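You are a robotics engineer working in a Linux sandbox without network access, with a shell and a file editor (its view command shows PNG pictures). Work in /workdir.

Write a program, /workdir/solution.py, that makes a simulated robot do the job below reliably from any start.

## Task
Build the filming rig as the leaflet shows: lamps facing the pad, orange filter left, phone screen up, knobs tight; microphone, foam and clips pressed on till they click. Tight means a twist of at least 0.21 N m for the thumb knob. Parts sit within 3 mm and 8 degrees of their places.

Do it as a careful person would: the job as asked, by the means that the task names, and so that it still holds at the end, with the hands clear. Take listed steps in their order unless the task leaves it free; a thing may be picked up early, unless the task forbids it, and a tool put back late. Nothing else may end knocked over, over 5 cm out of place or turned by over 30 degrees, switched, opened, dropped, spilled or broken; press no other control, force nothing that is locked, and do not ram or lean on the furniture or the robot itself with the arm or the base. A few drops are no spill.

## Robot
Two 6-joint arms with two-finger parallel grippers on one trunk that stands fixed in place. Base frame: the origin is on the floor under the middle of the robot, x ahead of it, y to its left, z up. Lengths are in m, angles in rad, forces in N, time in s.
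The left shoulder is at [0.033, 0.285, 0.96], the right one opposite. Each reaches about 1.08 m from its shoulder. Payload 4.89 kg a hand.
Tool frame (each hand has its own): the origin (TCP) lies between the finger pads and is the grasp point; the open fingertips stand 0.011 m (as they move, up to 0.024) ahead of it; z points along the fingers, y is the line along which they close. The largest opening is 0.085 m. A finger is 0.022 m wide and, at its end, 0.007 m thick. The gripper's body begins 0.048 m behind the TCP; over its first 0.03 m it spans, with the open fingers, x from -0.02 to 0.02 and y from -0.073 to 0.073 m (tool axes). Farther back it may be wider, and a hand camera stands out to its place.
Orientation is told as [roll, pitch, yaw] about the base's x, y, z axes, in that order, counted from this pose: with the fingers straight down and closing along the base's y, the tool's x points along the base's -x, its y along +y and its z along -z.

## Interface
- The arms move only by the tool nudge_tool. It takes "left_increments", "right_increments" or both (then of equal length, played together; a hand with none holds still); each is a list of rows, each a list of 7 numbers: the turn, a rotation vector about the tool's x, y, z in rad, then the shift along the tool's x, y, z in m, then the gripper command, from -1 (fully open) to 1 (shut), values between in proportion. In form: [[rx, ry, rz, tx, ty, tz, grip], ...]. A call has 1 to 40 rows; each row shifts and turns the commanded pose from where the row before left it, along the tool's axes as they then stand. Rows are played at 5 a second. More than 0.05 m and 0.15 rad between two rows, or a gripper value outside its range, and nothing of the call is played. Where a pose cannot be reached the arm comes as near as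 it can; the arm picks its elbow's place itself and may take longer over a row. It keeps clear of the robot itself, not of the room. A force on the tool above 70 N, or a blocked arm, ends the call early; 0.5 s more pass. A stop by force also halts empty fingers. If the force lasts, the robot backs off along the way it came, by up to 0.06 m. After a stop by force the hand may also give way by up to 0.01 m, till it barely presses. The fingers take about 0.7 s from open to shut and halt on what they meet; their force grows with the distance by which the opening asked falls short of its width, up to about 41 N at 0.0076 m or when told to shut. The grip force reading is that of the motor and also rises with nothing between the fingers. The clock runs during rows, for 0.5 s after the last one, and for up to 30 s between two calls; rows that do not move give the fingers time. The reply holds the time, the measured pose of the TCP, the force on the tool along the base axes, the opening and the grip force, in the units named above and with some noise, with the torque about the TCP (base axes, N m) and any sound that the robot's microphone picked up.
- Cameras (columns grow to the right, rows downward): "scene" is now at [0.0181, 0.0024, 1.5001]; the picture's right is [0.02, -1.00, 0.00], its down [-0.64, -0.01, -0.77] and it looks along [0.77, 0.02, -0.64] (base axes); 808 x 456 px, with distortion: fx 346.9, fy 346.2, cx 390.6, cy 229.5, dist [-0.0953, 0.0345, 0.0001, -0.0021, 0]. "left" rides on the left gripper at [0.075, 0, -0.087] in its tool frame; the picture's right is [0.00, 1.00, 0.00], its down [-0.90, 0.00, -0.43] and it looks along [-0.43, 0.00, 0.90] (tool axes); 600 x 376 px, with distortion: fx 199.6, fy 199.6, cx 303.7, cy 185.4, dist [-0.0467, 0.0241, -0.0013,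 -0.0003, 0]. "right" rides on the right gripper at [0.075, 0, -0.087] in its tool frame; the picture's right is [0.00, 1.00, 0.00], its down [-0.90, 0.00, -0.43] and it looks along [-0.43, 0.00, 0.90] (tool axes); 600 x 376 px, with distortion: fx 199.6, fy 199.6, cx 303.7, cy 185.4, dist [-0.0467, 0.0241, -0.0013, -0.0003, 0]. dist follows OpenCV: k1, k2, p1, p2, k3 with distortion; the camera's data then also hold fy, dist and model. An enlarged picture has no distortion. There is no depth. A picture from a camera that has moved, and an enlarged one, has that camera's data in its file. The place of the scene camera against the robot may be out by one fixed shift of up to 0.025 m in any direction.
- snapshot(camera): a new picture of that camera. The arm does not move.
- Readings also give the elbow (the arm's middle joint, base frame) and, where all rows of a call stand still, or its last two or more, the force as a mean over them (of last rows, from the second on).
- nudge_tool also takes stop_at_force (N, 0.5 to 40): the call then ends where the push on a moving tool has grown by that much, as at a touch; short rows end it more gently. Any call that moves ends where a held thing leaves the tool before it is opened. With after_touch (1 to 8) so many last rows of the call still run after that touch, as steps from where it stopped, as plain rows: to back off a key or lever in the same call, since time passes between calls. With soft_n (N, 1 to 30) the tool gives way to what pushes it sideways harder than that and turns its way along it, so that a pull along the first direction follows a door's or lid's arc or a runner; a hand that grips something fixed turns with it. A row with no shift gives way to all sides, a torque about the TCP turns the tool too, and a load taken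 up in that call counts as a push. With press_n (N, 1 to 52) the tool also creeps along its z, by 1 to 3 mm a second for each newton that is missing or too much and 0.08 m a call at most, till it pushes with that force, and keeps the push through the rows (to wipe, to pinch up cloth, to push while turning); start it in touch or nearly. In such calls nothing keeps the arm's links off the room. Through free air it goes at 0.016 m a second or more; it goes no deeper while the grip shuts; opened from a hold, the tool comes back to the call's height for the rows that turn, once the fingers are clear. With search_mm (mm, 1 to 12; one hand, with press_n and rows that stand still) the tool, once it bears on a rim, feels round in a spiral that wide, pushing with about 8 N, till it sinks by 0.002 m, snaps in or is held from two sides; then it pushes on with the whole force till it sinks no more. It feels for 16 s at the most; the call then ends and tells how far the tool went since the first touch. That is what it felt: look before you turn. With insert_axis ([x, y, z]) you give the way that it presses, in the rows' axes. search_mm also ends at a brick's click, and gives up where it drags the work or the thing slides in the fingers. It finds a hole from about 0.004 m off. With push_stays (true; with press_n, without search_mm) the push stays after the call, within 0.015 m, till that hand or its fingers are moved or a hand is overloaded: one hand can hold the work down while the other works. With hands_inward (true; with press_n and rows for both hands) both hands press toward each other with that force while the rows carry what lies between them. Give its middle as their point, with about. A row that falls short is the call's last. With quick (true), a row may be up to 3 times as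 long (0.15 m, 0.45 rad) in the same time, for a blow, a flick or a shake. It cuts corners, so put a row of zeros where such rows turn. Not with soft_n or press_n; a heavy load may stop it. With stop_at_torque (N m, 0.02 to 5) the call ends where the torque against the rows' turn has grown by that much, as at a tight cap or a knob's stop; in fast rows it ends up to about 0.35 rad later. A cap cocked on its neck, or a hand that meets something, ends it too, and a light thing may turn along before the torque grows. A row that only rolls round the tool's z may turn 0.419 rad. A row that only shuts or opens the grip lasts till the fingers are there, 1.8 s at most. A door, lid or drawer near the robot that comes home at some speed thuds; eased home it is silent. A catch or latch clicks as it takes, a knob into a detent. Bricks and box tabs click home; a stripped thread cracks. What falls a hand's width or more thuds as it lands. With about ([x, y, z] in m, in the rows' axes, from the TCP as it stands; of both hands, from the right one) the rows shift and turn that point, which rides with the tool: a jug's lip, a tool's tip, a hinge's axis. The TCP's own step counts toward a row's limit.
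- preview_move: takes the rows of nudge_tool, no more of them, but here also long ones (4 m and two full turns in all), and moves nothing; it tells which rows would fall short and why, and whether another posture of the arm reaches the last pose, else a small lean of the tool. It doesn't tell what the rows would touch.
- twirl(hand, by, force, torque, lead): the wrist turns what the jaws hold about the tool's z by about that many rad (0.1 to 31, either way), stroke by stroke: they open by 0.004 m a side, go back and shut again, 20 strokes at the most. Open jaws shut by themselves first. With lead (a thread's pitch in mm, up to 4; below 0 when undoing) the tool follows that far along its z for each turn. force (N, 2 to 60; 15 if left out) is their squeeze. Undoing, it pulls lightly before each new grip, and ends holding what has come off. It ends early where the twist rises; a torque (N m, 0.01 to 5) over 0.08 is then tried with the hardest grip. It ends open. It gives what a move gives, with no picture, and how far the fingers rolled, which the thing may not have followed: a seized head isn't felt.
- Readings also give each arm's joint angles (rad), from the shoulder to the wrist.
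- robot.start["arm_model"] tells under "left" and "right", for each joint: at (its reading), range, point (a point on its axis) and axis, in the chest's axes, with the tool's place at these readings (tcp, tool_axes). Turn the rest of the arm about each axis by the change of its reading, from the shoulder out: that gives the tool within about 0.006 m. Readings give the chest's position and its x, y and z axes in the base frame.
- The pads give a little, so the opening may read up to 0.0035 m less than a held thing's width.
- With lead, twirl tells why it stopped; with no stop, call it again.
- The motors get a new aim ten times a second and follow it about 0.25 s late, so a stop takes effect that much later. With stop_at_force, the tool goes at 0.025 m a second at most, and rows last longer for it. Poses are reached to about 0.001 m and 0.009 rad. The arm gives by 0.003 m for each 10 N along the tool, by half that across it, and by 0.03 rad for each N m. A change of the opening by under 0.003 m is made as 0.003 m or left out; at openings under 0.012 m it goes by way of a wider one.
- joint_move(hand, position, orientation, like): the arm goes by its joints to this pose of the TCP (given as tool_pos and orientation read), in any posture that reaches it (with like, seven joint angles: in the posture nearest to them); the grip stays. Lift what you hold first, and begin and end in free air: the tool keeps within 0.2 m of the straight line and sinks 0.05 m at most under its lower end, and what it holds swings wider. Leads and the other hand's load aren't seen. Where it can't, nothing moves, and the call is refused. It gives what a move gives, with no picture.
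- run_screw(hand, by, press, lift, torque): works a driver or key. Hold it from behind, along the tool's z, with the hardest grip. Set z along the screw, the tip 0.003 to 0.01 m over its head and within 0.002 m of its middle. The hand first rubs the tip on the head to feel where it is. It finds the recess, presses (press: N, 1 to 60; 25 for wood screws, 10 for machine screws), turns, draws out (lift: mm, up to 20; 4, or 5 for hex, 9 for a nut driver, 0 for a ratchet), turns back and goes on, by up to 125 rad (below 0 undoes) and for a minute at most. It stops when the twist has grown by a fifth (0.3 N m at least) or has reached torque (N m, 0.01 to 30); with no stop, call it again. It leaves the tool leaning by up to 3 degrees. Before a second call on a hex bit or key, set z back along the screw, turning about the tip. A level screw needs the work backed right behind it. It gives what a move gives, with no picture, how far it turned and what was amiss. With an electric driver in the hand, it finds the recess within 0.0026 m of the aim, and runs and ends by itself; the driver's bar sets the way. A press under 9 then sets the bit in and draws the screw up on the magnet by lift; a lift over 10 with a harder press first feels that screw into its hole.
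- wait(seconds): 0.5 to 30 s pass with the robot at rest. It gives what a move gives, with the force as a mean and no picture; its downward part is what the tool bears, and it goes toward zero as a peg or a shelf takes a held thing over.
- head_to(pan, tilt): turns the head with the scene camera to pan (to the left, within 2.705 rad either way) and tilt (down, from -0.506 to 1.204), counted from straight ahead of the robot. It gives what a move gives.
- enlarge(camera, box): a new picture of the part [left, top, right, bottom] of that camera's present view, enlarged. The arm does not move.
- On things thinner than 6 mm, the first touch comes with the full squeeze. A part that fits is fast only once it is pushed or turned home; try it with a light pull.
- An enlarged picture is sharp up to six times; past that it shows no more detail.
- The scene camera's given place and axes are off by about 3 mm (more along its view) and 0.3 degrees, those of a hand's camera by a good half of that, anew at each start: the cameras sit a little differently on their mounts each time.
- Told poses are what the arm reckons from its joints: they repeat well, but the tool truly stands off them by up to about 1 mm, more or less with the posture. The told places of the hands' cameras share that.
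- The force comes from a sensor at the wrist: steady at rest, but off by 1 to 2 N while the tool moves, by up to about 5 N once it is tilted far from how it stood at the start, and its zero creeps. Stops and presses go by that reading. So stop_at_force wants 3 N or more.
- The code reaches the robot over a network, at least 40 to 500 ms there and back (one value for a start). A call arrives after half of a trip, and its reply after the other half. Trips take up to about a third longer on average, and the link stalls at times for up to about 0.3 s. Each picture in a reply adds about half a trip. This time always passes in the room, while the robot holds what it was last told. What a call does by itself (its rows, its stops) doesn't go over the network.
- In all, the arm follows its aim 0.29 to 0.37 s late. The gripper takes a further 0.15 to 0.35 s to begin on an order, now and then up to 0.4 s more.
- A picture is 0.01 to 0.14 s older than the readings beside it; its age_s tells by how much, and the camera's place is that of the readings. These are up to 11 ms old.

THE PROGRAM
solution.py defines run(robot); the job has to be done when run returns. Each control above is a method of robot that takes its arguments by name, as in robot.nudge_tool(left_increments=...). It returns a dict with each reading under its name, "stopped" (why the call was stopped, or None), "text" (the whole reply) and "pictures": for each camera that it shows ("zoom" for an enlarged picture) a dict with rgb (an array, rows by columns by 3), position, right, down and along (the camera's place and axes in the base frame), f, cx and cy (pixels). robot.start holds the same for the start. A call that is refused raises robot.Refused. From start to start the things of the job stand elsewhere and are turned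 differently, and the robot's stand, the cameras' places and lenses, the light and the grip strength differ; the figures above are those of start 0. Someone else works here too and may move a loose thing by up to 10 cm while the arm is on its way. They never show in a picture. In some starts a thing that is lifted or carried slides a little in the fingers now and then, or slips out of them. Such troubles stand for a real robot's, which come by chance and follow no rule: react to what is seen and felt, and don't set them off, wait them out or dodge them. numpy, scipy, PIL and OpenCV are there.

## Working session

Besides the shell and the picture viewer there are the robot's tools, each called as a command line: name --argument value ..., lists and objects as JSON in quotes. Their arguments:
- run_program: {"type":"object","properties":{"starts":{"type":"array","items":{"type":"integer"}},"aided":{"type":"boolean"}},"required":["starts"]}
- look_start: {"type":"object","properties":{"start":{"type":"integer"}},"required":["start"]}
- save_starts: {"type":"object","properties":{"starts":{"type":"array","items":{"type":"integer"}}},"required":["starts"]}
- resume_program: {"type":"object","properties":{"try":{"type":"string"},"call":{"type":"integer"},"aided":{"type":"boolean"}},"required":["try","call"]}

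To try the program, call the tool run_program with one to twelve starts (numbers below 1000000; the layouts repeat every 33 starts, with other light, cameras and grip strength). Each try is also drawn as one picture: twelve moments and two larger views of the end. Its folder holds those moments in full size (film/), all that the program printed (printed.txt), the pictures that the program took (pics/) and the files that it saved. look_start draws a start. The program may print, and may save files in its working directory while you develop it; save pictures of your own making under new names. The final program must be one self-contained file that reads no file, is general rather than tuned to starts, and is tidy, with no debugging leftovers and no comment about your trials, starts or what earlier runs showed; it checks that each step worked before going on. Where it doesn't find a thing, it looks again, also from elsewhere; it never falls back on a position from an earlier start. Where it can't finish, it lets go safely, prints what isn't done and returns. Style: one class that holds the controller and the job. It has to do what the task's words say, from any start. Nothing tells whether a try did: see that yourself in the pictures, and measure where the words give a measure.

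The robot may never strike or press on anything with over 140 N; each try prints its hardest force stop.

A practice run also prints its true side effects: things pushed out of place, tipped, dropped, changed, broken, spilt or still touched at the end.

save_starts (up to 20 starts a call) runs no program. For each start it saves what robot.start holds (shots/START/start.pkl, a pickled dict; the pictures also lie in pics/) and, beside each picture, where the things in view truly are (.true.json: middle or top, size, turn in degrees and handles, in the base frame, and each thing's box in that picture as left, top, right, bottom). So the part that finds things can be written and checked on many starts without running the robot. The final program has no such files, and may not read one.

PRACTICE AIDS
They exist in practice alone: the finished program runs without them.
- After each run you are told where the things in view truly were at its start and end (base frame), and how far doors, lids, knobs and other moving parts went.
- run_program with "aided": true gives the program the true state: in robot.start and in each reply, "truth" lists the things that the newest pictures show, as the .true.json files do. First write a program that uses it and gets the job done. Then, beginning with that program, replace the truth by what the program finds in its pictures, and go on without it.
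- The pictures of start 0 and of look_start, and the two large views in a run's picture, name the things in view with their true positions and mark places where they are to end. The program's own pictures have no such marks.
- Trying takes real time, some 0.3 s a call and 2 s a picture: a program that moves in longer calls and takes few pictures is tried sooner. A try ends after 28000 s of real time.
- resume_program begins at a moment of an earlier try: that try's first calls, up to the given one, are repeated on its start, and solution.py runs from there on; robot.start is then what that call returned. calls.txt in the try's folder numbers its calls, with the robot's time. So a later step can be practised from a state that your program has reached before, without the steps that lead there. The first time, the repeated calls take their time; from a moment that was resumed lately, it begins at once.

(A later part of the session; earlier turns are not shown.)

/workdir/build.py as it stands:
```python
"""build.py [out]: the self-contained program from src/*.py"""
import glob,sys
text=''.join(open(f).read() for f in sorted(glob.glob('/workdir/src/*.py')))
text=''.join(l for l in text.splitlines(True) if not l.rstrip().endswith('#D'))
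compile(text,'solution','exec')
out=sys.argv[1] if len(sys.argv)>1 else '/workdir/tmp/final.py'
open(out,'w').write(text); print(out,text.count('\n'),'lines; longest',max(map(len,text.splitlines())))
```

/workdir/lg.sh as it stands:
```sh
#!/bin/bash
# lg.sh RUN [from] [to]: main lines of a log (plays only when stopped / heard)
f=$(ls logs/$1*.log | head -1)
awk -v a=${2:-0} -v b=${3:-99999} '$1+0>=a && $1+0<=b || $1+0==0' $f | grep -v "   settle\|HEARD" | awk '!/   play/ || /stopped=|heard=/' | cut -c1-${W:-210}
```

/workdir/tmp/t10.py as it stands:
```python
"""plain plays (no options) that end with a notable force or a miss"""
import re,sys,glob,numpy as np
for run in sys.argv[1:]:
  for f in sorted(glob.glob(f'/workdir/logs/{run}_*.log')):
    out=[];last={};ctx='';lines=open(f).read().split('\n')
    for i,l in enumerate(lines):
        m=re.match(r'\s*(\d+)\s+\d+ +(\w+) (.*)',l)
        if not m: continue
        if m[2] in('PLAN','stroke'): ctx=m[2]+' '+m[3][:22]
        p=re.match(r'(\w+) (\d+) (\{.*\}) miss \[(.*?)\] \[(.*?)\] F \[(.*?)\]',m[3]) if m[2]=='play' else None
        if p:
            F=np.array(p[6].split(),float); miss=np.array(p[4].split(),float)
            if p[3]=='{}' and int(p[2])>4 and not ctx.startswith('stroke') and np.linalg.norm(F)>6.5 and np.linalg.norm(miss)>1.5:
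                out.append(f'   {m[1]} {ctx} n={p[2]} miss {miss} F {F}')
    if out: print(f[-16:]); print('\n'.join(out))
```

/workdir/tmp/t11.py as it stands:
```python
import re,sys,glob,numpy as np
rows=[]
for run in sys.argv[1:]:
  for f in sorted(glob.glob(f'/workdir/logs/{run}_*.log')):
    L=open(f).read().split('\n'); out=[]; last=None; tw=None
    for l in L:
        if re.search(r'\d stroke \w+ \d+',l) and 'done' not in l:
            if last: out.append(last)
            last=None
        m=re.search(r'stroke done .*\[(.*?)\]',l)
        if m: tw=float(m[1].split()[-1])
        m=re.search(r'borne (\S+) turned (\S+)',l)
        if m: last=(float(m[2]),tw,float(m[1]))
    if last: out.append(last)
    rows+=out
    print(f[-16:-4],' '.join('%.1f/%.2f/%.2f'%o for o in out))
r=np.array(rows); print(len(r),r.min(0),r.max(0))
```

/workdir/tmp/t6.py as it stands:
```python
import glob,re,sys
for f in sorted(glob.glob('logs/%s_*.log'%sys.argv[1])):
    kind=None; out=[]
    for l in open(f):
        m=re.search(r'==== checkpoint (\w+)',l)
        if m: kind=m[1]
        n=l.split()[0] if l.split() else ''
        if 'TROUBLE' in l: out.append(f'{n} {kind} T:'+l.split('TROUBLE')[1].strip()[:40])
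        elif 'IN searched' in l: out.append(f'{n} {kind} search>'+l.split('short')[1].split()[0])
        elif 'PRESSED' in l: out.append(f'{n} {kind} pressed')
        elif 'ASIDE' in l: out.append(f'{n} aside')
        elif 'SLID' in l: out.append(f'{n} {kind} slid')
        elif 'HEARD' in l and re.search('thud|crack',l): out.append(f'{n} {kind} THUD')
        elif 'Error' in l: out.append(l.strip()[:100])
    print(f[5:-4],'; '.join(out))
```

run_program --starts '[232,233,234,235,236,237,238,239,240,241,242,243]'

```text
start 232: the program ran to its end; ended at 2025 s after 883 calls; force stops 0; side effects: none; picture: runs/045_start232/film.png
truly, at the start (base frame, m): rig base middle [0.86, 0.01, 0.76], turned -90.0 degrees; linen stage pad middle [0.932, 0.346, 0.754], turned -95.0 degrees; shoe lamp middle [0.686, 0.244, 0.772], turned -103.0 degrees; lamp battery middle [0.67, 0.372, 0.75], turned 173.0 degrees; orange lamp filter middle [0.808, 0.344, 0.774], turned -97.0 degrees; rig upright middle [0.952, 0.241, 0.834], turned -97.0 degrees; shoe lamp middle [0.748, -0.184, 0.772], turned -137.0 degrees; lamp battery middle [0.7, -0.291, 0.767], turned 5.0 degrees; blue lamp filter middle [0.796, -0.271, 0.774], turned -92.0 degrees; rig upright middle [0.954, -0.192, 0.834], turned -92.0 degrees; phone bridge middle [0.98, 0.414, 0.76], turned -4.0 degrees; phone middle [0.777, -0.375, 0.76], turned -2.0 degrees; microphone middle [0.937, -0.381, 0.792], turned -92.0 degrees; foam windshield middle [0.933, -0.248, 0.765], turned -37.0 degrees; thumb knob middle [0.823, 0.239, 0.757], turned -88.0 degrees; phone clip middle [0.754, 0.248, 0.753], turned -14.0 degrees
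truly, at the end (base frame, m): rig base middle [0.86, 0.01, 0.76], turned -90.0 degrees; linen stage pad middle [0.85, 0.009, 0.756], turned -90.0 degrees; shoe lamp middle [0.81, 0.095, 0.774], turned -90.0 degrees; lamp battery middle [0.81, 0.101, 0.794], turned 90.0 degrees; orange lamp filter middle [0.81, 0.083, 0.788], turned 90.0 degrees; rig upright middle [0.89, 0.12, 0.836], turned 178.0 degrees; shoe lamp middle [0.81, -0.075, 0.774], turned 90.0 degrees; lamp battery middle [0.81, -0.081, 0.794], turned -90.0 degrees; blue lamp filter middle [0.81, -0.063, 0.788], turned -90.0 degrees; rig upright middle [0.89, -0.1, 0.836], turned -1.0 degrees; phone bridge middle [0.89, 0.009, 0.906], turned -90.0 degrees; phone middle [0.889, 0.009, 0.912], turned -90.0 degrees; microphone middle [0.924, -0.045, 0.794], turned -178.0 degrees; foam windshield middle [0.924, -0.045, 0.837], turned -71.0 degrees; thumb knob middle [0.89, 0.12, 0.917], turned -179.0 degrees; phone clip middle [0.889, 0.049, 0.913], turned 90.0 degrees
The rig is built.

start 233: the program ran to its end; ended at 1935 s after 774 calls; force stops 0; side effects: none; picture: runs/045_start233/film.png
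truly, at the start (base frame, m): rig base middle [0.763, 0.069, 0.76], turned -89.0 degrees; linen stage pad middle [0.877, 0.378, 0.754], turned -89.0 degrees; shoe lamp middle [0.663, 0.308, 0.772], turned -12.0 degrees; lamp battery middle [0.619, 0.402, 0.759], turned -123.0 degrees; orange lamp filter middle [0.753, 0.363, 0.774], turned -91.0 degrees; rig upright middle [0.907, 0.276, 0.834], turned -91.0 degrees; shoe lamp middle [0.679, -0.188, 0.772], turned -7.0 degrees; lamp battery middle [0.887, -0.278, 0.767], turned -111.0 degrees; blue lamp filter middle [0.745, -0.23, 0.774], turned -90.0 degrees; rig upright middle [0.9, -0.145, 0.834], turned -90.0 degrees; phone bridge middle [0.79, 0.477, 0.764], turned -1.0 degrees; phone middle [0.73, -0.335, 0.76], turned 0.0 degrees; microphone middle [0.89, -0.335, 0.792], turned -90.0 degrees; foam windshield middle [0.797, -0.437, 0.755], turned -131.0 degrees; thumb knob middle [0.829, 0.287, 0.757], turned 62.0 degrees; phone clip middle [0.926, 0.232, 0.753], turned -90.0 degrees
truly, at the end (base frame, m): rig base middle [0.763, 0.07, 0.76], turned -89.0 degrees; linen stage pad middle [0.754, 0.069, 0.756], turned -89.0 degrees; shoe lamp middle [0.713, 0.154, 0.774], turned -89.0 degrees; lamp battery middle [0.713, 0.16, 0.794], turned -89.0 degrees; orange lamp filter middle [0.713, 0.142, 0.788], turned 91.0 degrees; rig upright middle [0.792, 0.18, 0.836], turned -91.0 degrees; shoe lamp middle [0.715, -0.016, 0.774], turned 91.0 degrees; lamp battery middle [0.715, -0.023, 0.794], turned -89.0 degrees; blue lamp filter middle [0.715, -0.005, 0.788], turned -89.0 degrees; rig upright middle [0.795, -0.04, 0.836], turned 89.0 degrees; phone bridge middle [0.794, 0.069, 0.906], turned -89.0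 degrees; phone middle [0.794, 0.07, 0.912], turned -89.0 degrees; microphone middle [0.828, 0.015, 0.794], turned -179.0 degrees; foam windshield middle [0.828, 0.015, 0.837], turned -145.0 degrees; thumb knob middle [0.792, 0.18, 0.917], turned -61.0 degrees; phone clip middle [0.793, 0.109, 0.913], turned 91.0 degrees
The rig is built.

start 234: the program ran to its end; ended at 1881 s after 804 calls; force stops 0; side effects: none; picture: runs/045_start234/film.png
truly, at the start (base frame, m): rig base middle [0.752, 0.018, 0.76], turned -12.0 degrees; linen stage pad middle [0.891, 0.299, 0.754], turned -87.0 degrees; shoe lamp middle [0.652, 0.191, 0.772], turned 136.0 degrees; lamp battery middle [0.614, 0.328, 0.745], turned -132.0 degrees; orange lamp filter middle [0.769, 0.279, 0.774], turned -89.0 degrees; rig upright middle [0.925, 0.197, 0.834], turned -89.0 degrees; shoe lamp middle [0.636, -0.18, 0.772], turned 136.0 degrees; lamp battery middle [0.668, -0.445, 0.759], turned 99.0 degrees; blue lamp filter middle [0.745, -0.28, 0.774], turned -90.0 degrees; rig upright middle [0.9, -0.195, 0.834], turned -90.0 degrees; phone bridge middle [0.764, 0.389, 0.761], turned -174.0 degrees; phone middle [0.73, -0.385, 0.76], turned 0.0 degrees; microphone middle [0.89, -0.385, 0.792], turned -90.0 degrees; foam windshield middle [0.895, -0.334, 0.765], turned 180.0 degrees; thumb knob middle [0.768, 0.165, 0.757], turned -10.0 degrees; phone clip middle [0.845, 0.2, 0.757], turned 1.0 degrees
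truly, at the end (base frame, m): rig base middle [0.752, 0.018, 0.76], turned -12.0 degrees; linen stage pad middle [0.751, 0.008, 0.756], turned 168.0 degrees; shoe lamp middle [0.659, -0.013, 0.774], turned -11.0 degrees; lamp battery middle [0.654, -0.012, 0.794], turned 169.0 degrees; orange lamp filter middle [0.672, -0.016, 0.788], turned 169.0 degrees; rig upright middle [0.866, 0.026, 0.836], turned -103.0 degrees; shoe lamp middle [0.826, -0.047, 0.774], turned 168.0 degrees; lamp battery middle [0.833, -0.049, 0.794], turned 168.0 degrees; blue lamp filter middle [0.815, -0.045, 0.788], turned -12.0 degrees; rig upright middle [0.651, 0.07, 0.836], turned -103.0 degrees; phone bridge middle [0.759, 0.048, 0.906], turned 169.0 degrees; phone middle [0.759, 0.048, 0.912], turned -12.0 degrees; microphone middle [0.819, 0.07, 0.794], turned -101.0 degrees; foam windshield middle [0.819, 0.07, 0.837], turned 64.0 degrees; thumb knob middle [0.65, 0.07, 0.917], turned -69.0 degrees; phone clip middle [0.798, 0.04, 0.913], turned -11.0 degrees
The rig is built.

start 235: the program ran to its end; ended at 1947 s after 838 calls; force stops 0; side effects: none; picture: runs/045_start235/film.png
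truly, at the start (base frame, m): rig base middle [0.805, 0.112, 0.76], turned -89.0 degrees; linen stage pad middle [0.882, 0.421, 0.754], turned -86.0 degrees; shoe lamp middle [0.597, 0.323, 0.76], turned 113.0 degrees; lamp battery middle [0.78, 0.277, 0.767], turned -74.0 degrees; orange lamp filter middle [0.76, 0.4, 0.774], turned -88.0 degrees; rig upright middle [0.917, 0.32, 0.834], turned -88.0 degrees; shoe lamp middle [0.694, -0.075, 0.772], turned 31.0 degrees; lamp battery middle [0.745, -0.104, 0.767], turned -33.0 degrees; blue lamp filter middle [0.745, -0.18, 0.774], turned -90.0 degrees; rig upright middle [0.9, -0.095, 0.834], turned -90.0 degrees; phone bridge middle [0.768, 0.476, 0.76], turned -166.0 degrees; phone middle [0.73, -0.285, 0.76], turned 0.0 degrees; microphone middle [0.89, -0.285, 0.792], turned -90.0 degrees; foam windshield middle [0.947, -0.055, 0.761], turned 155.0 degrees; thumb knob middle [0.766, 0.35, 0.757], turned 152.0 degrees; phone clip middle [0.858, 0.303, 0.757], turned 147.0 degrees
truly, at the end (base frame, m): rig base middle [0.805, 0.112, 0.76], turned -89.0 degrees; linen stage pad middle [0.795, 0.111, 0.756], turned -89.0 degrees; shoe lamp middle [0.754, 0.196, 0.774], turned -89.0 degrees; lamp battery middle [0.754, 0.202, 0.794], turned -89.0 degrees; orange lamp filter middle [0.754, 0.183, 0.788], turned 91.0 degrees; rig upright middle [0.833, 0.222, 0.836], turned -90.0 degrees; shoe lamp middle [0.757, 0.026, 0.774], turned 91.0 degrees; lamp battery middle [0.757, 0.02, 0.794], turned 91.0 degrees; blue lamp filter middle [0.757, 0.038, 0.788], turned -89.0 degrees; rig upright middle [0.837, 0.003, 0.836], turned 0.0 degrees; phone bridge middle [0.835, 0.112, 0.906], turned 91.0 degrees; phone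 middle [0.835, 0.112, 0.912], turned -89.0 degrees; microphone middle [0.87, 0.058, 0.794], turned -19.0 degrees; foam windshield middle [0.87, 0.058, 0.837], turned -113.0 degrees; thumb knob middle [0.833, 0.222, 0.917], turned -22.0 degrees; phone clip middle [0.834, 0.152, 0.913], turned -89.0 degrees
The rig is built.

start 236: the program ran to its end; ended at 2254 s after 858 calls; force stops 0; side effects: none; picture: runs/045_start236/film.png
truly, at the start (base frame, m): rig base middle [0.838, 0.083, 0.76], turned 165.0 degrees; linen stage pad middle [0.915, 0.439, 0.754], turned -87.0 degrees; shoe lamp middle [0.708, 0.37, 0.772], turned 68.0 degrees; lamp battery middle [0.993, 0.518, 0.759], turned 1.0 degrees; orange lamp filter middle [0.793, 0.421, 0.774], turned -89.0 degrees; rig upright middle [0.948, 0.338, 0.834], turned -89.0 degrees; shoe lamp middle [0.677, -0.152, 0.772], turned 10.0 degrees; lamp battery middle [0.879, -0.302, 0.767], turned 100.0 degrees; blue lamp filter middle [0.795, -0.18, 0.774], turned -90.0 degrees; rig upright middle [0.95, -0.095, 0.834], turned -90.0 degrees; phone bridge middle [0.756, 0.507, 0.761], turned -166.0 degrees; phone middle [0.78, -0.285, 0.76], turned 0.0 degrees; microphone middle [0.94, -0.285, 0.792], turned -90.0 degrees; foam windshield middle [0.983, -0.269, 0.765], turned 144.0 degrees; thumb knob middle [0.791, 0.322, 0.757], turned 50.0 degrees; phone clip middle [0.907, 0.333, 0.757], turned -176.0 degrees
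truly, at the end (base frame, m): rig base middle [0.838, 0.083, 0.76], turned 165.0 degrees; linen stage pad middle [0.841, 0.093, 0.756], turned -14.0 degrees; shoe lamp middle [0.768, 0.153, 0.774], turned -15.0 degrees; lamp battery middle [0.938, 0.108, 0.794], turned -15.0 degrees; orange lamp filter middle [0.92, 0.113, 0.788], turned 165.0 degrees; rig upright middle [0.724, 0.082, 0.836], turned 164.0 degrees; shoe lamp middle [0.932, 0.11, 0.774], turned 165.0 degrees; lamp battery middle [0.762, 0.154, 0.794], turned 165.0 degrees; blue lamp filter middle [0.78, 0.15, 0.788], turned 165.0 degrees; rig upright middle [0.937, 0.026, 0.836], turned -106.0 degrees; phone bridge middle [0.83, 0.055, 0.906], turned 165.0 degrees; phone middle [0.831, 0.055, 0.912], turned 166.0 degrees; microphone middle [0.768, 0.035, 0.794], turned 59.0 degrees; foam windshield middle [0.768, 0.035, 0.837], turned 100.0 degrees; thumb knob middle [0.724, 0.082, 0.917], turned -130.0 degrees; phone clip middle [0.792, 0.065, 0.913], turned 165.0 degrees
The rig is built.

start 237: the program ran to its end; ended at 1914 s after 755 calls; force stops 0; side effects: none; picture: runs/045_start237/film.png
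truly, at the start (base frame, m): rig base middle [0.797, 0.046, 0.76], turned -90.0 degrees; linen stage pad middle [0.871, 0.364, 0.754], turned -86.0 degrees; shoe lamp middle [0.697, 0.292, 0.772], turned 83.0 degrees; lamp battery middle [0.632, 0.278, 0.767], turned -124.0 degrees; orange lamp filter middle [0.748, 0.343, 0.774], turned -88.0 degrees; rig upright middle [0.906, 0.263, 0.834], turned -88.0 degrees; shoe lamp middle [0.626, -0.152, 0.772], turned -69.0 degrees; lamp battery middle [0.655, -0.417, 0.753], turned 9.0 degrees; blue lamp filter middle [0.745, -0.23, 0.774], turned -90.0 degrees; rig upright middle [0.9, -0.145, 0.834], turned -90.0 degrees; phone bridge middle [0.928, 0.452, 0.759], turned -21.0 degrees; phone middle [0.73, -0.335, 0.76], turned 0.0 degrees; microphone middle [0.89, -0.335, 0.792], turned -90.0 degrees; foam windshield middle [0.972, -0.368, 0.755], turned 96.0 degrees; thumb knob middle [0.764, 0.292, 0.757], turned -36.0 degrees; phone clip middle [0.669, 0.362, 0.757], turned 85.0 degrees
truly, at the end (base frame, m): rig base middle [0.797, 0.046, 0.76], turned -90.0 degrees; linen stage pad middle [0.787, 0.046, 0.756], turned 90.0 degrees; shoe lamp middle [0.746, 0.131, 0.774], turned -90.0 degrees; lamp battery middle [0.747, 0.137, 0.794], turned -90.0 degrees; orange lamp filter middle [0.747, 0.119, 0.788], turned 90.0 degrees; rig upright middle [0.826, 0.156, 0.836], turned -91.0 degrees; shoe lamp middle [0.748, -0.039, 0.774], turned 90.0 degrees; lamp battery middle [0.748, -0.045, 0.794], turned 90.0 degrees; blue lamp filter middle [0.747, -0.027, 0.788], turned -90.0 degrees; rig upright middle [0.828, -0.064, 0.836], turned -1.0 degrees; phone bridge middle [0.827, 0.046, 0.906], turned 91.0 degrees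; phone middle [0.827, 0.046, 0.912], turned -90.0 degrees; microphone middle [0.861, -0.009, 0.794], turned -179.0 degrees; foam windshield middle [0.861, -0.009, 0.837], turned 97.0 degrees; thumb knob middle [0.826, 0.156, 0.917], turned -84.0 degrees; phone clip middle [0.826, 0.086, 0.913], turned -90.0 degrees
The rig is built.

start 238: the program ran to its end; ended at 2382 s after 1018 calls; force stops 0; side effects: none; picture: runs/045_start238/film.png
truly, at the start (base frame, m): rig base middle [0.781, -0.012, 0.76], turned -169.0 degrees; linen stage pad middle [0.869, 0.326, 0.754], turned -91.0 degrees; shoe lamp middle [0.61, 0.166, 0.76], turned 128.0 degrees; lamp battery middle [0.729, 0.147, 0.753], turned -176.0 degrees; orange lamp filter middle [0.756, 0.314, 0.774], turned -87.0 degrees; rig upright middle [0.915, 0.236, 0.834], turned -87.0 degrees; shoe lamp middle [0.587, -0.224, 0.756], turned 18.0 degrees; lamp battery middle [0.851, -0.459, 0.745], turned 95.0 degrees; blue lamp filter middle [0.745, -0.28, 0.774], turned -90.0 degrees; rig upright middle [0.9, -0.195, 0.834], turned -90.0 degrees; phone bridge middle [0.864, 0.425, 0.754], turned -4.0 degrees; phone middle [0.73, -0.385, 0.76], turned 0.0 degrees; microphone middle [0.89, -0.385, 0.792], turned -90.0 degrees; foam windshield middle [0.881, -0.335, 0.765], turned -29.0 degrees; thumb knob middle [0.665, 0.262, 0.757], turned 150.0 degrees; phone clip middle [0.788, 0.224, 0.757], turned -133.0 degrees
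truly, at the end (base frame, m): rig base middle [0.781, -0.012, 0.76], turned -169.0 degrees; linen stage pad middle [0.779, -0.001, 0.756], turned 11.0 degrees; shoe lamp middle [0.855, 0.053, 0.774], turned -169.0 degrees; lamp battery middle [0.682, 0.02, 0.794], turned -169.0 degrees; orange lamp filter middle [0.844, 0.051, 0.788], turned 11.0 degrees; rig upright middle [0.679, -0.062, 0.836], turned 100.0 degrees; shoe lamp middle [0.688, 0.021, 0.774], turned 11.0 degrees; lamp battery middle [0.861, 0.054, 0.794], turned -169.0 degrees; blue lamp filter middle [0.7, 0.023, 0.788], turned -169.0 degrees; rig upright middle [0.895, -0.02, 0.836], turned -171.0 degrees; phone bridge middle [0.787, -0.04, 0.906], turned 11.0 degrees; phone middle [0.787, -0.04, 0.912], turned 11.0 degrees; microphone middle [0.739, -0.085, 0.794], turned 117.0 degrees; foam windshield middle [0.739, -0.085, 0.837], turned 147.0 degrees; thumb knob middle [0.679, -0.062, 0.917], turned -58.0 degrees; phone clip middle [0.748, -0.048, 0.913], turned 11.0 degrees
The rig is built.

start 239: the program ran to its end; ended at 1795 s after 764 calls; force stops 0; side effects: none; picture: runs/045_start239/film.png
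truly, at the start (base frame, m): rig base middle [0.762, 0.102, 0.76], turned 23.0 degrees; linen stage pad middle [0.878, 0.406, 0.754], turned -92.0 degrees; shoe lamp middle [0.646, 0.347, 0.772], turned 153.0 degrees; lamp battery middle [0.616, 0.428, 0.759], turned -108.0 degrees; orange lamp filter middle [0.755, 0.398, 0.774], turned -94.0 degrees; rig upright middle [0.903, 0.302, 0.834], turned -94.0 degrees; shoe lamp middle [0.643, -0.12, 0.772], turned 59.0 degrees; lamp battery middle [0.883, -0.235, 0.767], turned -100.0 degrees; blue lamp filter middle [0.745, -0.18, 0.774], turned -90.0 degrees; rig upright middle [0.9, -0.095, 0.834], turned -90.0 degrees; phone bridge middle [0.817, 0.513, 0.764], turned 8.0 degrees; phone middle [0.73, -0.285, 0.76], turned 0.0 degrees; microphone middle [0.89, -0.285, 0.792], turned -90.0 degrees; foam windshield middle [0.641, -0.064, 0.765], turned -84.0 degrees; thumb knob middle [0.735, 0.313, 0.757], turned 8.0 degrees; phone clip middle [0.844, 0.306, 0.757], turned -147.0 degrees
truly, at the end (base frame, m): rig base middle [0.762, 0.102, 0.76], turned 23.0 degrees; linen stage pad middle [0.767, 0.093, 0.756], turned -157.0 degrees; shoe lamp middle [0.86, 0.09, 0.774], turned -157.0 degrees; lamp battery middle [0.865, 0.092, 0.794], turned 23.0 degrees; orange lamp filter middle [0.715, 0.028, 0.788], turned -157.0 degrees; rig upright middle [0.851, 0.173, 0.836], turned -68.0 degrees; shoe lamp middle [0.704, 0.023, 0.774], turned 23.0 degrees; lamp battery middle [0.698, 0.021, 0.794], turned -157.0 degrees; blue lamp filter middle [0.849, 0.085, 0.788], turned 23.0 degrees; rig upright middle [0.65, 0.087, 0.836], turned 22.0 degrees; phone bridge middle [0.751, 0.13, 0.906], turned 23.0 degrees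; phone middle [0.751, 0.13, 0.912], turned 23.0 degrees; microphone middle [0.788, 0.183, 0.794], turned -67.0 degrees; foam windshield middle [0.788, 0.183, 0.837], turned -57.0 degrees; thumb knob middle [0.851, 0.173, 0.917], turned -51.0 degrees; phone clip middle [0.788, 0.145, 0.913], turned -157.0 degrees
The rig is built.

start 240: the program ran to its end; ended at 2177 s after 810 calls; force stops 0; side effects: none; picture: runs/045_start240/film.png
truly, at the start (base frame, m): rig base middle [0.805, 0.058, 0.76], turned 86.0 degrees; linen stage pad middle [0.87, 0.385, 0.754], turned -83.0 degrees; shoe lamp middle [0.642, 0.307, 0.772], turned 8.0 degrees; lamp battery middle [0.653, 0.197, 0.745], turned 17.0 degrees; orange lamp filter middle [0.749, 0.358, 0.774], turned -85.0 degrees; rig upright middle [0.91, 0.286, 0.834], turned -85.0 degrees; shoe lamp middle [0.625, -0.175, 0.772], turned 140.0 degrees; lamp battery middle [0.83, -0.367, 0.767], turned 176.0 degrees; blue lamp filter middle [0.745, -0.23, 0.774], turned -90.0 degrees; rig upright middle [0.9, -0.145, 0.834], turned -90.0 degrees; phone bridge middle [0.774, 0.474, 0.764], turned 5.0 degrees; phone middle [0.73, -0.335, 0.76], turned 0.0 degrees; microphone middle [0.89, -0.335, 0.792], turned -90.0 degrees; foam windshield middle [0.949, -0.364, 0.761], turned -52.0 degrees; thumb knob middle [0.747, 0.269, 0.757], turned 132.0 degrees; phone clip middle [0.838, 0.295, 0.757], turned 86.0 degrees
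truly, at the end (base frame, m): rig base middle [0.805, 0.059, 0.76], turned 86.0 degrees; linen stage pad middle [0.815, 0.058, 0.756], turned -94.0 degrees; shoe lamp middle [0.86, 0.14, 0.774], turned -94.0 degrees; lamp battery middle [0.861, 0.146, 0.794], turned 86.0 degrees; orange lamp filter middle [0.849, -0.018, 0.788], turned -94.0 degrees; rig upright middle [0.783, 0.17, 0.836], turned -5.0 degrees; shoe lamp middle [0.849, -0.029, 0.774], turned 86.0 degrees; lamp battery middle [0.848, -0.036, 0.794], turned 87.0 degrees; blue lamp filter middle [0.86, 0.128, 0.788], turned 86.0 degrees; rig upright middle [0.768, -0.049, 0.836], turned -95.0 degrees; phone bridge middle [0.775, 0.06, 0.906], turned 86.0 degrees; phone middle [0.775, 0.059, 0.912], turned 86.0 degrees; microphone middle [0.745, 0.118, 0.794], turned -3.0 degrees; foam windshield middle [0.745, 0.118, 0.837], turned -35.0 degrees; thumb knob middle [0.783, 0.17, 0.917], turned 149.0 degrees; phone clip middle [0.778, 0.1, 0.913], turned 86.0 degrees
The rig is built.

start 241: the program ran to its end; ended at 1865 s after 770 calls; force stops 0; side effects: none; picture: runs/045_start241/film.png
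truly, at the start (base frame, m): rig base middle [0.758, 0.077, 0.76], turned 24.0 degrees; linen stage pad middle [0.868, 0.367, 0.754], turned -88.0 degrees; shoe lamp middle [0.702, 0.285, 0.772], turned -117.0 degrees; lamp battery middle [0.667, 0.37, 0.767], turned 33.0 degrees; orange lamp filter middle [0.745, 0.35, 0.774], turned -90.0 degrees; rig upright middle [0.9, 0.265, 0.834], turned -90.0 degrees; shoe lamp middle [0.595, -0.066, 0.76], turned -142.0 degrees; lamp battery middle [0.681, -0.189, 0.767], turned -69.0 degrees; blue lamp filter middle [0.745, -0.23, 0.774], turned -90.0 degrees; rig upright middle [0.9, -0.145, 0.834], turned -90.0 degrees; phone bridge middle [0.78, 0.464, 0.764], turned 0.0 degrees; phone middle [0.73, -0.335, 0.76], turned 0.0 degrees; microphone middle [0.89, -0.335, 0.792], turned -90.0 degrees; foam windshield middle [0.942, -0.102, 0.761], turned -102.0 degrees; thumb knob middle [0.765, 0.263, 0.757], turned -57.0 degrees; phone clip middle [0.836, 0.268, 0.757], turned 38.0 degrees
truly, at the end (base frame, m): rig base middle [0.758, 0.077, 0.76], turned 24.0 degrees; linen stage pad middle [0.762, 0.067, 0.756], turned -156.0 degrees; shoe lamp middle [0.856, 0.065, 0.774], turned -157.0 degrees; lamp battery middle [0.861, 0.067, 0.794], turned -157.0 degrees; orange lamp filter middle [0.711, 0.002, 0.788], turned -156.0 degrees; rig upright middle [0.847, 0.148, 0.836], turned -68.0 degrees; shoe lamp middle [0.701, -0.003, 0.774], turned 24.0 degrees; lamp battery middle [0.695, -0.006, 0.794], turned -156.0 degrees; blue lamp filter middle [0.845, 0.061, 0.788], turned -157.0 degrees; rig upright middle [0.646, 0.06, 0.836], turned 23.0 degrees; phone bridge middle [0.746, 0.104, 0.906], turned 24.0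 degrees; phone middle [0.746, 0.104, 0.912], turned 24.0 degrees; microphone middle [0.783, 0.157, 0.794], turned 161.0 degrees; foam windshield middle [0.783, 0.157, 0.837], turned 169.0 degrees; thumb knob middle [0.846, 0.148, 0.917], turned -71.0 degrees; phone clip middle [0.783, 0.12, 0.913], turned 24.0 degrees
The rig is built.

start 242: the program ran to its end; ended at 2020 s after 738 calls; force stops 0; side effects: none; picture: runs/045_start242/film.png
truly, at the start (base frame, m): rig base middle [0.758, 0.042, 0.76], turned 9.0 degrees; linen stage pad middle [0.87, 0.382, 0.754], turned -85.0 degrees; shoe lamp middle [0.62, 0.168, 0.756], turned 56.0 degrees; lamp battery middle [0.686, 0.196, 0.745], turned -162.0 degrees; orange lamp filter middle [0.748, 0.359, 0.774], turned -87.0 degrees; rig upright middle [0.907, 0.282, 0.834], turned -87.0 degrees; shoe lamp middle [0.69, -0.177, 0.772], turned 93.0 degrees; lamp battery middle [0.614, -0.395, 0.759], turned -29.0 degrees; blue lamp filter middle [0.745, -0.23, 0.774], turned -90.0 degrees; rig upright middle [0.9, -0.145, 0.834], turned -90.0 degrees; phone bridge middle [0.839, 0.464, 0.761], turned -10.0 degrees; phone middle [0.73, -0.335, 0.76], turned 0.0 degrees; microphone middle [0.89, -0.335, 0.792], turned -90.0 degrees; foam windshield middle [0.843, -0.373, 0.765], turned 172.0 degrees; thumb knob middle [0.771, 0.252, 0.757], turned -142.0 degrees; phone clip middle [0.857, 0.263, 0.753], turned -154.0 degrees
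truly, at the end (base frame, m): rig base middle [0.758, 0.042, 0.76], turned 9.0 degrees; linen stage pad middle [0.76, 0.032, 0.756], turned -171.0 degrees; shoe lamp middle [0.85, 0.007, 0.774], turned -171.0 degrees; lamp battery middle [0.857, 0.008, 0.794], turned -171.0 degrees; orange lamp filter middle [0.694, -0.018, 0.788], turned -171.0 degrees; rig upright middle [0.862, 0.089, 0.836], turned -83.0 degrees; shoe lamp middle [0.682, -0.02, 0.774], turned 9.0 degrees; lamp battery middle [0.676, -0.022, 0.794], turned -171.0 degrees; blue lamp filter middle [0.838, 0.005, 0.788], turned -171.0 degrees; rig upright middle [0.645, 0.054, 0.836], turned 8.0 degrees; phone bridge middle [0.753, 0.072, 0.906], turned -171.0 degrees; phone middle [0.752, 0.072, 0.912], turned 9.0 degrees; microphone middle [0.802, 0.114, 0.794], turned 145.0 degrees; foam windshield middle [0.802, 0.114, 0.837], turned 23.0 degrees; thumb knob middle [0.862, 0.089, 0.917], turned 69.0 degrees; phone clip middle [0.792, 0.078, 0.913], turned -171.0 degrees
The rig is built.

start 243: the program ran to its end; ended at 1947 s after 842 calls; force stops 0; side effects: none; picture: runs/045_start243/film.png
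truly, at the start (base frame, m): rig base middle [0.822, 0.007, 0.76], turned 3.0 degrees; linen stage pad middle [0.935, 0.308, 0.754], turned -86.0 degrees; shoe lamp middle [0.749, 0.188, 0.772], turned 172.0 degrees; lamp battery middle [0.911, 0.229, 0.767], turned -17.0 degrees; orange lamp filter middle [0.813, 0.287, 0.774], turned -88.0 degrees; rig upright middle [0.97, 0.207, 0.834], turned -88.0 degrees; shoe lamp middle [0.689, -0.203, 0.772], turned -143.0 degrees; lamp battery middle [0.94, -0.176, 0.767], turned -87.0 degrees; blue lamp filter middle [0.79, -0.279, 0.774], turned -99.0 degrees; rig upright middle [0.956, -0.218, 0.834], turned -99.0 degrees; phone bridge middle [0.807, 0.391, 0.761], turned -21.0 degrees; phone middle [0.759, -0.38, 0.76], turned -9.0 degrees; microphone middle [0.917, -0.405, 0.792], turned -99.0 degrees; foam windshield middle [0.922, -0.265, 0.765], turned -106.0 degrees; thumb knob middle [0.828, 0.181, 0.757], turned -119.0 degrees; phone clip middle [0.906, 0.174, 0.757], turned 94.0 degrees
truly, at the end (base frame, m): rig base middle [0.822, 0.007, 0.76], turned 3.0 degrees; linen stage pad middle [0.823, -0.003, 0.756], turned -177.0 degrees; shoe lamp middle [0.91, -0.037, 0.774], turned -177.0 degrees; lamp battery middle [0.916, -0.037, 0.794], turned 3.0 degrees; orange lamp filter middle [0.752, -0.046, 0.788], turned -177.0 degrees; rig upright middle [0.931, 0.044, 0.836], turned -88.0 degrees; shoe lamp middle [0.74, -0.047, 0.774], turned 3.0 degrees; lamp battery middle [0.734, -0.047, 0.794], turned -177.0 degrees; blue lamp filter middle [0.898, -0.038, 0.788], turned 3.0 degrees; rig upright middle [0.71, 0.031, 0.836], turned 92.0 degrees; phone bridge middle [0.821, 0.038, 0.906], turned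 -177.0 degrees; phone middle [0.82, 0.038, 0.912], turned 3.0 degrees; microphone middle [0.873, 0.074, 0.794], turned 35.0 degrees; foam windshield middle [0.873, 0.074, 0.837], turned -180.0 degrees; thumb knob middle [0.931, 0.044, 0.917], turned 40.0 degrees; phone clip middle [0.861, 0.04, 0.913], turned -177.0 degrees
The rig is built.
```

```bash
cd /workdir && export OMP_NUM_THREADS=1 PYTHONPATH=.:$PYTHONPATH && python tmp/t6.py 045 | cut -c1-600; grep -n "SUNK" logs/045*.log; python tmp/t10.py 045 | cut -c1-300; python tmp/t11.py 045 | tail -1; python build.py solution.py && cmp solution.py tmp/final_044.py && echo same-as-044; python tmp/unused.py; awk 'length>130' solution.py | wc -l; grep -n "log(\|show(\|#D\|open(\|checkpoint\|truth" solution.py; diff tmp/final_040.py solution.py; sed -n 1,24p solution.py; cat tmp/verify.py
```

```text
045_start232 54 base T:it slipped out of the fingers; 137 microphone slid; 229 lamp slid; 411 upright slid
045_start233 47 base T:the fingers met something on their way; 371 upright slid; 529 knob T:it is not where it was
045_start234 231 battery slid
045_start235 56 base slid; 89 microphone slid; 159 lamp slid; 708 clip T:it is not where it was; 808 clip slid
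045_start236 
045_start237 132 foam slid; 146 foam search>-1.7
045_start238 295 orange slid; 398 bridge T:it slipped out of the fingers; 462 bridge T:it slipped out of the fingers; 536 bridge slid; 903 clip T:it is not where it was; 968 clip slid; 986 clip slid
045_start239 658 phone T:it has to be gripped anew
045_start240 53 base T:it slipped out of the fingers; 161 foam slid; 371 orange slid; 471 bridge slid
045_start241 127 foam search>-1.0; 296 orange slid; 302 orange slid; 310 orange slid; 316 orange slid; 321 orange search>-4.1; 329 lamp pressed
045_start242 
045_start243 
logs/045_start238.log:839: 536  1216 SUNK 12.6
logs/045_start240.log:742: 471  1171 SUNK 8.6
24 [38.14  0.31  0.3 ] [38.58  0.4   0.39]
solution.py 2239 lines; longest 130
same-as-044
meth __init__
fn run
arg window self
arg aloft self
arg seat self
undefined []
0
428:    red, blue = (np.log((level[..., k] - 10) / (level[..., 1] - 10)) for k in (0, 2))
706:    maps = [np.log(view.soft[..., 0] / view.soft[..., 2]) for view in views]
1825:            costs = np.log(spreads) + 3 * (away[:, None] + away) + 9 * np.eye(len(poses))
1041a1042,1046
> def lower_tip(tools, opening):
>     """The middle of the fingertips, taken down to the height of their lower corner."""
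>     return tools[..., :3, 3] + tip_reach(opening)[..., None] * tools[..., :3, 2] - 0.01 * np.abs(tools[..., 2, :1]) * Z
> 
> 
1074,1075c1079,1080
<         self.things = [Record(kind=kind, shape=kind.shape, pose=None, support=0.0, host=None, hint=None, misses=[], pressed=False)
<                        for kind in self.kinds.values() for _ in range(kind.count)]
---
>         self.things = [Record(kind=kind, shape=kind.shape, pose=None, support=0.0, host=None, hint=None, pressed=False,
>                               misses=[], snags=[]) for kind in self.kinds.values() for _ in range(kind.count)]
1594a1600,1602
>         for snag in thing.snags:
>             offset = lower_tip(thing.pose @ kind.grips, kind.widths) - snag
>             costs[:, 0] += 0.7 * np.exp(-np.sum((offset[..., :2] / 0.02) ** 2, -1)) * (offset[..., 2] < MM)
1637c1645,1648
<         """Takes the part by the planned grip and lifts it. A grip that fails is less liked from then on."""
---
>         """Takes the part by the planned grip and lifts it.
> 
>         A grip that fails is less liked from then on, and so are grips that go as deep where the fingers met something.
>         """
1654a1666
>             thing.snags.append(lower_tip(self.measured(hand), gap))
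1667c1679
<         hand.retreat, thing.misses, thing.pressed = [], thing.misses[:-1], False
---
>         hand.retreat, thing.misses, thing.snags, thing.pressed = [], thing.misses[:-1], [], False
1677a1690
>         Where it has sunk far, the hand rises by as much, to get it clear again.
1694a1708,1712
>         def lowest(T):
>             return place(hand.aim @ T, shape.corners)[:, 2].min()
> 
>         down = unit(-hand.aim[2, :3] * [1, 0, 1])
>         sunken = [shifted(hand.hold, depth * down) for depth in np.arange(0.01, min(0.033, shape.radius / 2), 0.005)]
1701,1702c1719,1720
<                 fits = [fitted(guess, newest, free)
<                         for guess in (T, shifted(T, spread[2] * Z), *wander(shape, hand.hold, newest, pose(pads), spread))]
---
>                 guesses = T, shifted(T, spread[2] * Z), *wander(shape, hand.hold, newest, pose(pads), spread), *sunken
>                 fits = [fitted(guess, newest, free) for guess in guesses]
1708c1726
<         stayed = T is steady or slide(T) < 1.5 * MM
---
>         stayed, sunk = T is steady or slide(T) < 1.5 * MM, lowest(hand.hold) - lowest(T)
1709a1728,1729
>         if sunk > 8 * MM:
>             self.creep(hand, raised(hand.name, hand.aim, min(sunk, LIFT)), 15, 0.004)
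"""Builds the overhead filming rig of the leaflet with two arms.

Parts are found by matching solid models to the pictures of the hand cameras. Grips and paths are
planned against those models, tumbled parts are stood up by regripping, every part is measured
in the hand before it is fitted, and every step is checked by feel and by sight.
Shapes are given in mm, everything else is in m and rad. Poses are 4 x 4 matrices.
"""
from itertools import islice, product
from types import SimpleNamespace as Record

import cv2
import numpy as np
from scipy.spatial import ConvexHull, cKDTree
from scipy.spatial.transform import Rotation

MM = 0.001
X, Y, Z = np.eye(3)
DOWN = np.diag([-1.0, 1.0, -1.0])
TABLE, MAT = 0.74, 0.748
TONES = ("red", "orange", "yellow", "green", "blue", "white", "dark", "black", "hole", "slate", "felt", "brass", "steel")


# ---------------------------------------------------------------- poses

"""measures both knobs and both clips in the last two pictures of the whole rig"""
import sys; sys.path.insert(0,'/workdir')
from plain import *
SH=part_shapes()
steps=leaflet_steps(); spots=[s for st in steps for s in st]
def at(s): return s.at if s.host is None else shifted(at(s.host)@s.at,-.0074*Z*(s.kind=='knob'))
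def solids(ss): return [(place(at(s),p),t) for s in ss for p,t in zip(SH[s.kind].solids,SH[s.kind].tones)]
frame=make_shape(solids([s for s in spots if s.kind not in('knob','clip')]),pitch=4)
tiles=[]
for arg in sys.argv[2:]:
    st,x,y,yaw=arg.split(','); P=Plain(f'{sys.argv[1]}_start{st}')
    cs=[c for c in sorted(P.files)[-30:] if json.load(open(P.files[c][:-3]+'json'))['position'][2]>1.16][-2:]
    B=pose((float(x),float(y),TABLE),rot(np.radians(float(yaw))*Z)); views=[]
    for c in cs:
        p=P.pic(c); v=make_view(p,told_pose(p),[]); T=B
        for sig in ([.003]*3+[.006,.006,.012],[.001]*3+[.003]*3): T,sup=refine(frame,T,[v],sig)
        v.pose=inv(T)@v.pose; views.append(v)
    out=[]
    for s in spots:
        if s.kind in('knob','clip'):
            sh=SH[s.kind]; T0=at(s); oth=[(SH[o.kind],at(o)) for o in spots if o is not s]
            T,sup=max((refine(sh,shifted(T0,up*Z),views,[.0012]*3+[.01]*3,oth) for up in (0,.003,.006)),key=lambda f:f[1])
            d=1000*(place(T,sh.middle)-place(T0,sh.middle))
            out.append('%s %.2f [%4.1f %4.1f %4.1f]'%(s.name,sup,*d))
    print(st,cs,' | '.join(out)); tiles+=[cv2.putText(cv2.resize(cv2.imread(P.files[c]),(320,200),interpolation=cv2.INTER_AREA),st,(3,16),0,.6,(0,255,255),2) for c in cs]
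tiles+=[0*tiles[0]]*(-len(tiles)%4)
cv2.imwrite('tmp/m.png',np.vstack([np.hstack(tiles[i:i+4]) for i in range(0,len(tiles),4)]))
```

```bash
cd /workdir && export OMP_NUM_THREADS=1 PYTHONPATH=.:$PYTHONPATH && W=200 ./lg.sh 045_start238 376 545 | grep -v "told\|RESULT.* 2 [01]\|recheck\|peek\|host\|checkpoint\|shares\| rig \| base " | cut -c1-190; for f in logs/04[1245]*.log; do grep "PLAN bridge\|TROUBLE it slipped" $f | awk -v f=$f '/PLAN bridge/{w=$NF; n=$1; b=1; next} b&&$1-n<40{print f, "w",w, $1-n; b=0}'; done; grep -h "PLAN bridge" logs/04[1245]*.log | awk '{print $NF}' | sort | uniq -c
```

```text
 376   810 RESULT right upright 1 0.94 [ 0.13  0.05 -0.54] 0.2 deg
 380   816 inspect bridge support 0.86 of [0.86 0.86 0.86 0.86] [0.8  0.8  0.81 0.81] d [-0.7 -0.4 -0.3] r [ 0.  -0.  -0.1] at [864. 426. 754.] up [0. 0. 1.] low 748.2
 380   816 PLAN bridge 2.21 left True tilt [0.03 0.05] w 10.40
 392   847 pick bridge left gap 30.4 support 0.98 d [0.6 0.  0.1] r [-0.  -0.1  0.1]
 397   858    play left 9 {'stop_at_force': 20} miss [-0.2  0.1 -1.1] [ 0.3 -0.3  0. ] F [-0.1 -0.6 -0.2] open 0.0 stopped=stopped in row 7 (left hand): the held thing left the tool; the com
 398   860 TROUBLE it slipped out of the fingers 
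 436   959 stock bridge at [865. 426. 755.] up [-0.  0.  1.] low 748.5 
 441   978 inspect bridge support 0.92 of [0.92 0.92 0.89 0.92] [0.87 0.87 0.82 0.87] d [-0.8 -0.8  0.5] r [-0.2  0.   0. ] at [864. 425. 755.] up [-0. -0.  1.] low 748.8
 441   978 PLAN bridge 1.44 left True tilt [0.24 0.04] w 62.80
 453  1006 pick bridge left gap 82.8 support 0.94 d [ 0.2  0.1 -0. ] r [ 0. -0.  0.]
 460  1019 hold [0.9  0.83 0.84 0.79 0.73 0.8  0.82 0.42 0.49 0.37 0.43 0.42] d [-0.4 -0.1  0.1] r [ 0.  -0.2  0.1] open 62.9 1 
 461  1024    play left 32 {} miss [ 95.2 340.4 -79. ] [   0.3    0.1 -108.4] F [ 0.1 -1.  -0.6] open 0.0 stopped=stopped in row 20 (left hand): the held thing left the tool; the commanded p
 462  1026 TROUBLE it slipped out of the fingers 
 505  1132 RESULT microphone 3 0.95 [-0.33 -1.09  0.  ] 0.1 deg
 505  1132 stock bridge at [869. 314. 764.] up [ 0.   -0.24  0.97] low 749.5 
 510  1152 inspect bridge support 0.85 of [0.85 0.8  0.81 0.85] [0.78 0.72 0.72 0.78] d [-0.4 -0.3 -0.1] r [-0.4 -0.3 -0.1] at [868. 314. 764.] up [-0.01 -0.24  0.97] low 749.1
 510  1152 PLAN bridge 1.08 left True tilt [14.06  0.16] w 10.40
 523  1187 pick bridge left gap 17.4 support 0.95 d [ 0.1  0.2 -0.1] r [ 0.  -0.   0.1]
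 533  1205 hold [0.95 0.95] d [ 0.5 -0.   0.4] r [ 0.  -0.3  0.1] open 10.5 1 
 536  1216 hold [0.92 0.49 0.65 0.66 0.87 0.92 0.92 0.92 0.89 0.67 0.55 0.44] d [ 1.1  0.1 12.2] r [-0.3 -0.2 -0.1] open 10.5 2 SLID
 536  1216 SUNK 12.6
 539  1220 hold [0.93 0.93] d [ 0.  0. -0.] r [-0.  0. -0.] open 10.5 2 
 541  1222 hold [0.92 0.92] d [-0.  -0.  -0.1] r [-0.1 -0.  -0. ] open 10.5 3 
 544  1232    play left 30 {'stop_at_force': 6} miss [ 0.2 -0.3  6.3] [-0.3 -0.1  0.2] F [-0.1 -0.3 -0.3] open 10.5 stopped=stopped in row 28 (left hand): FORCE
 544  1232 IN short -1.6 off [-0.3  0.5 -1.6] r [0.3 0.1 0.2] F [-0.1 -0.3 -0.3]
logs/041_start204.log w 62.80 19
logs/042_start184.log w 62.80 22
logs/042_start214.log w 62.80 17
logs/044_start224.log w 62.80 10
logs/044_start227.log w 62.80 20
logs/045_start238.log w 10.40 18
logs/045_start238.log w 62.80 21
     26 10.40
     34 62.80
```

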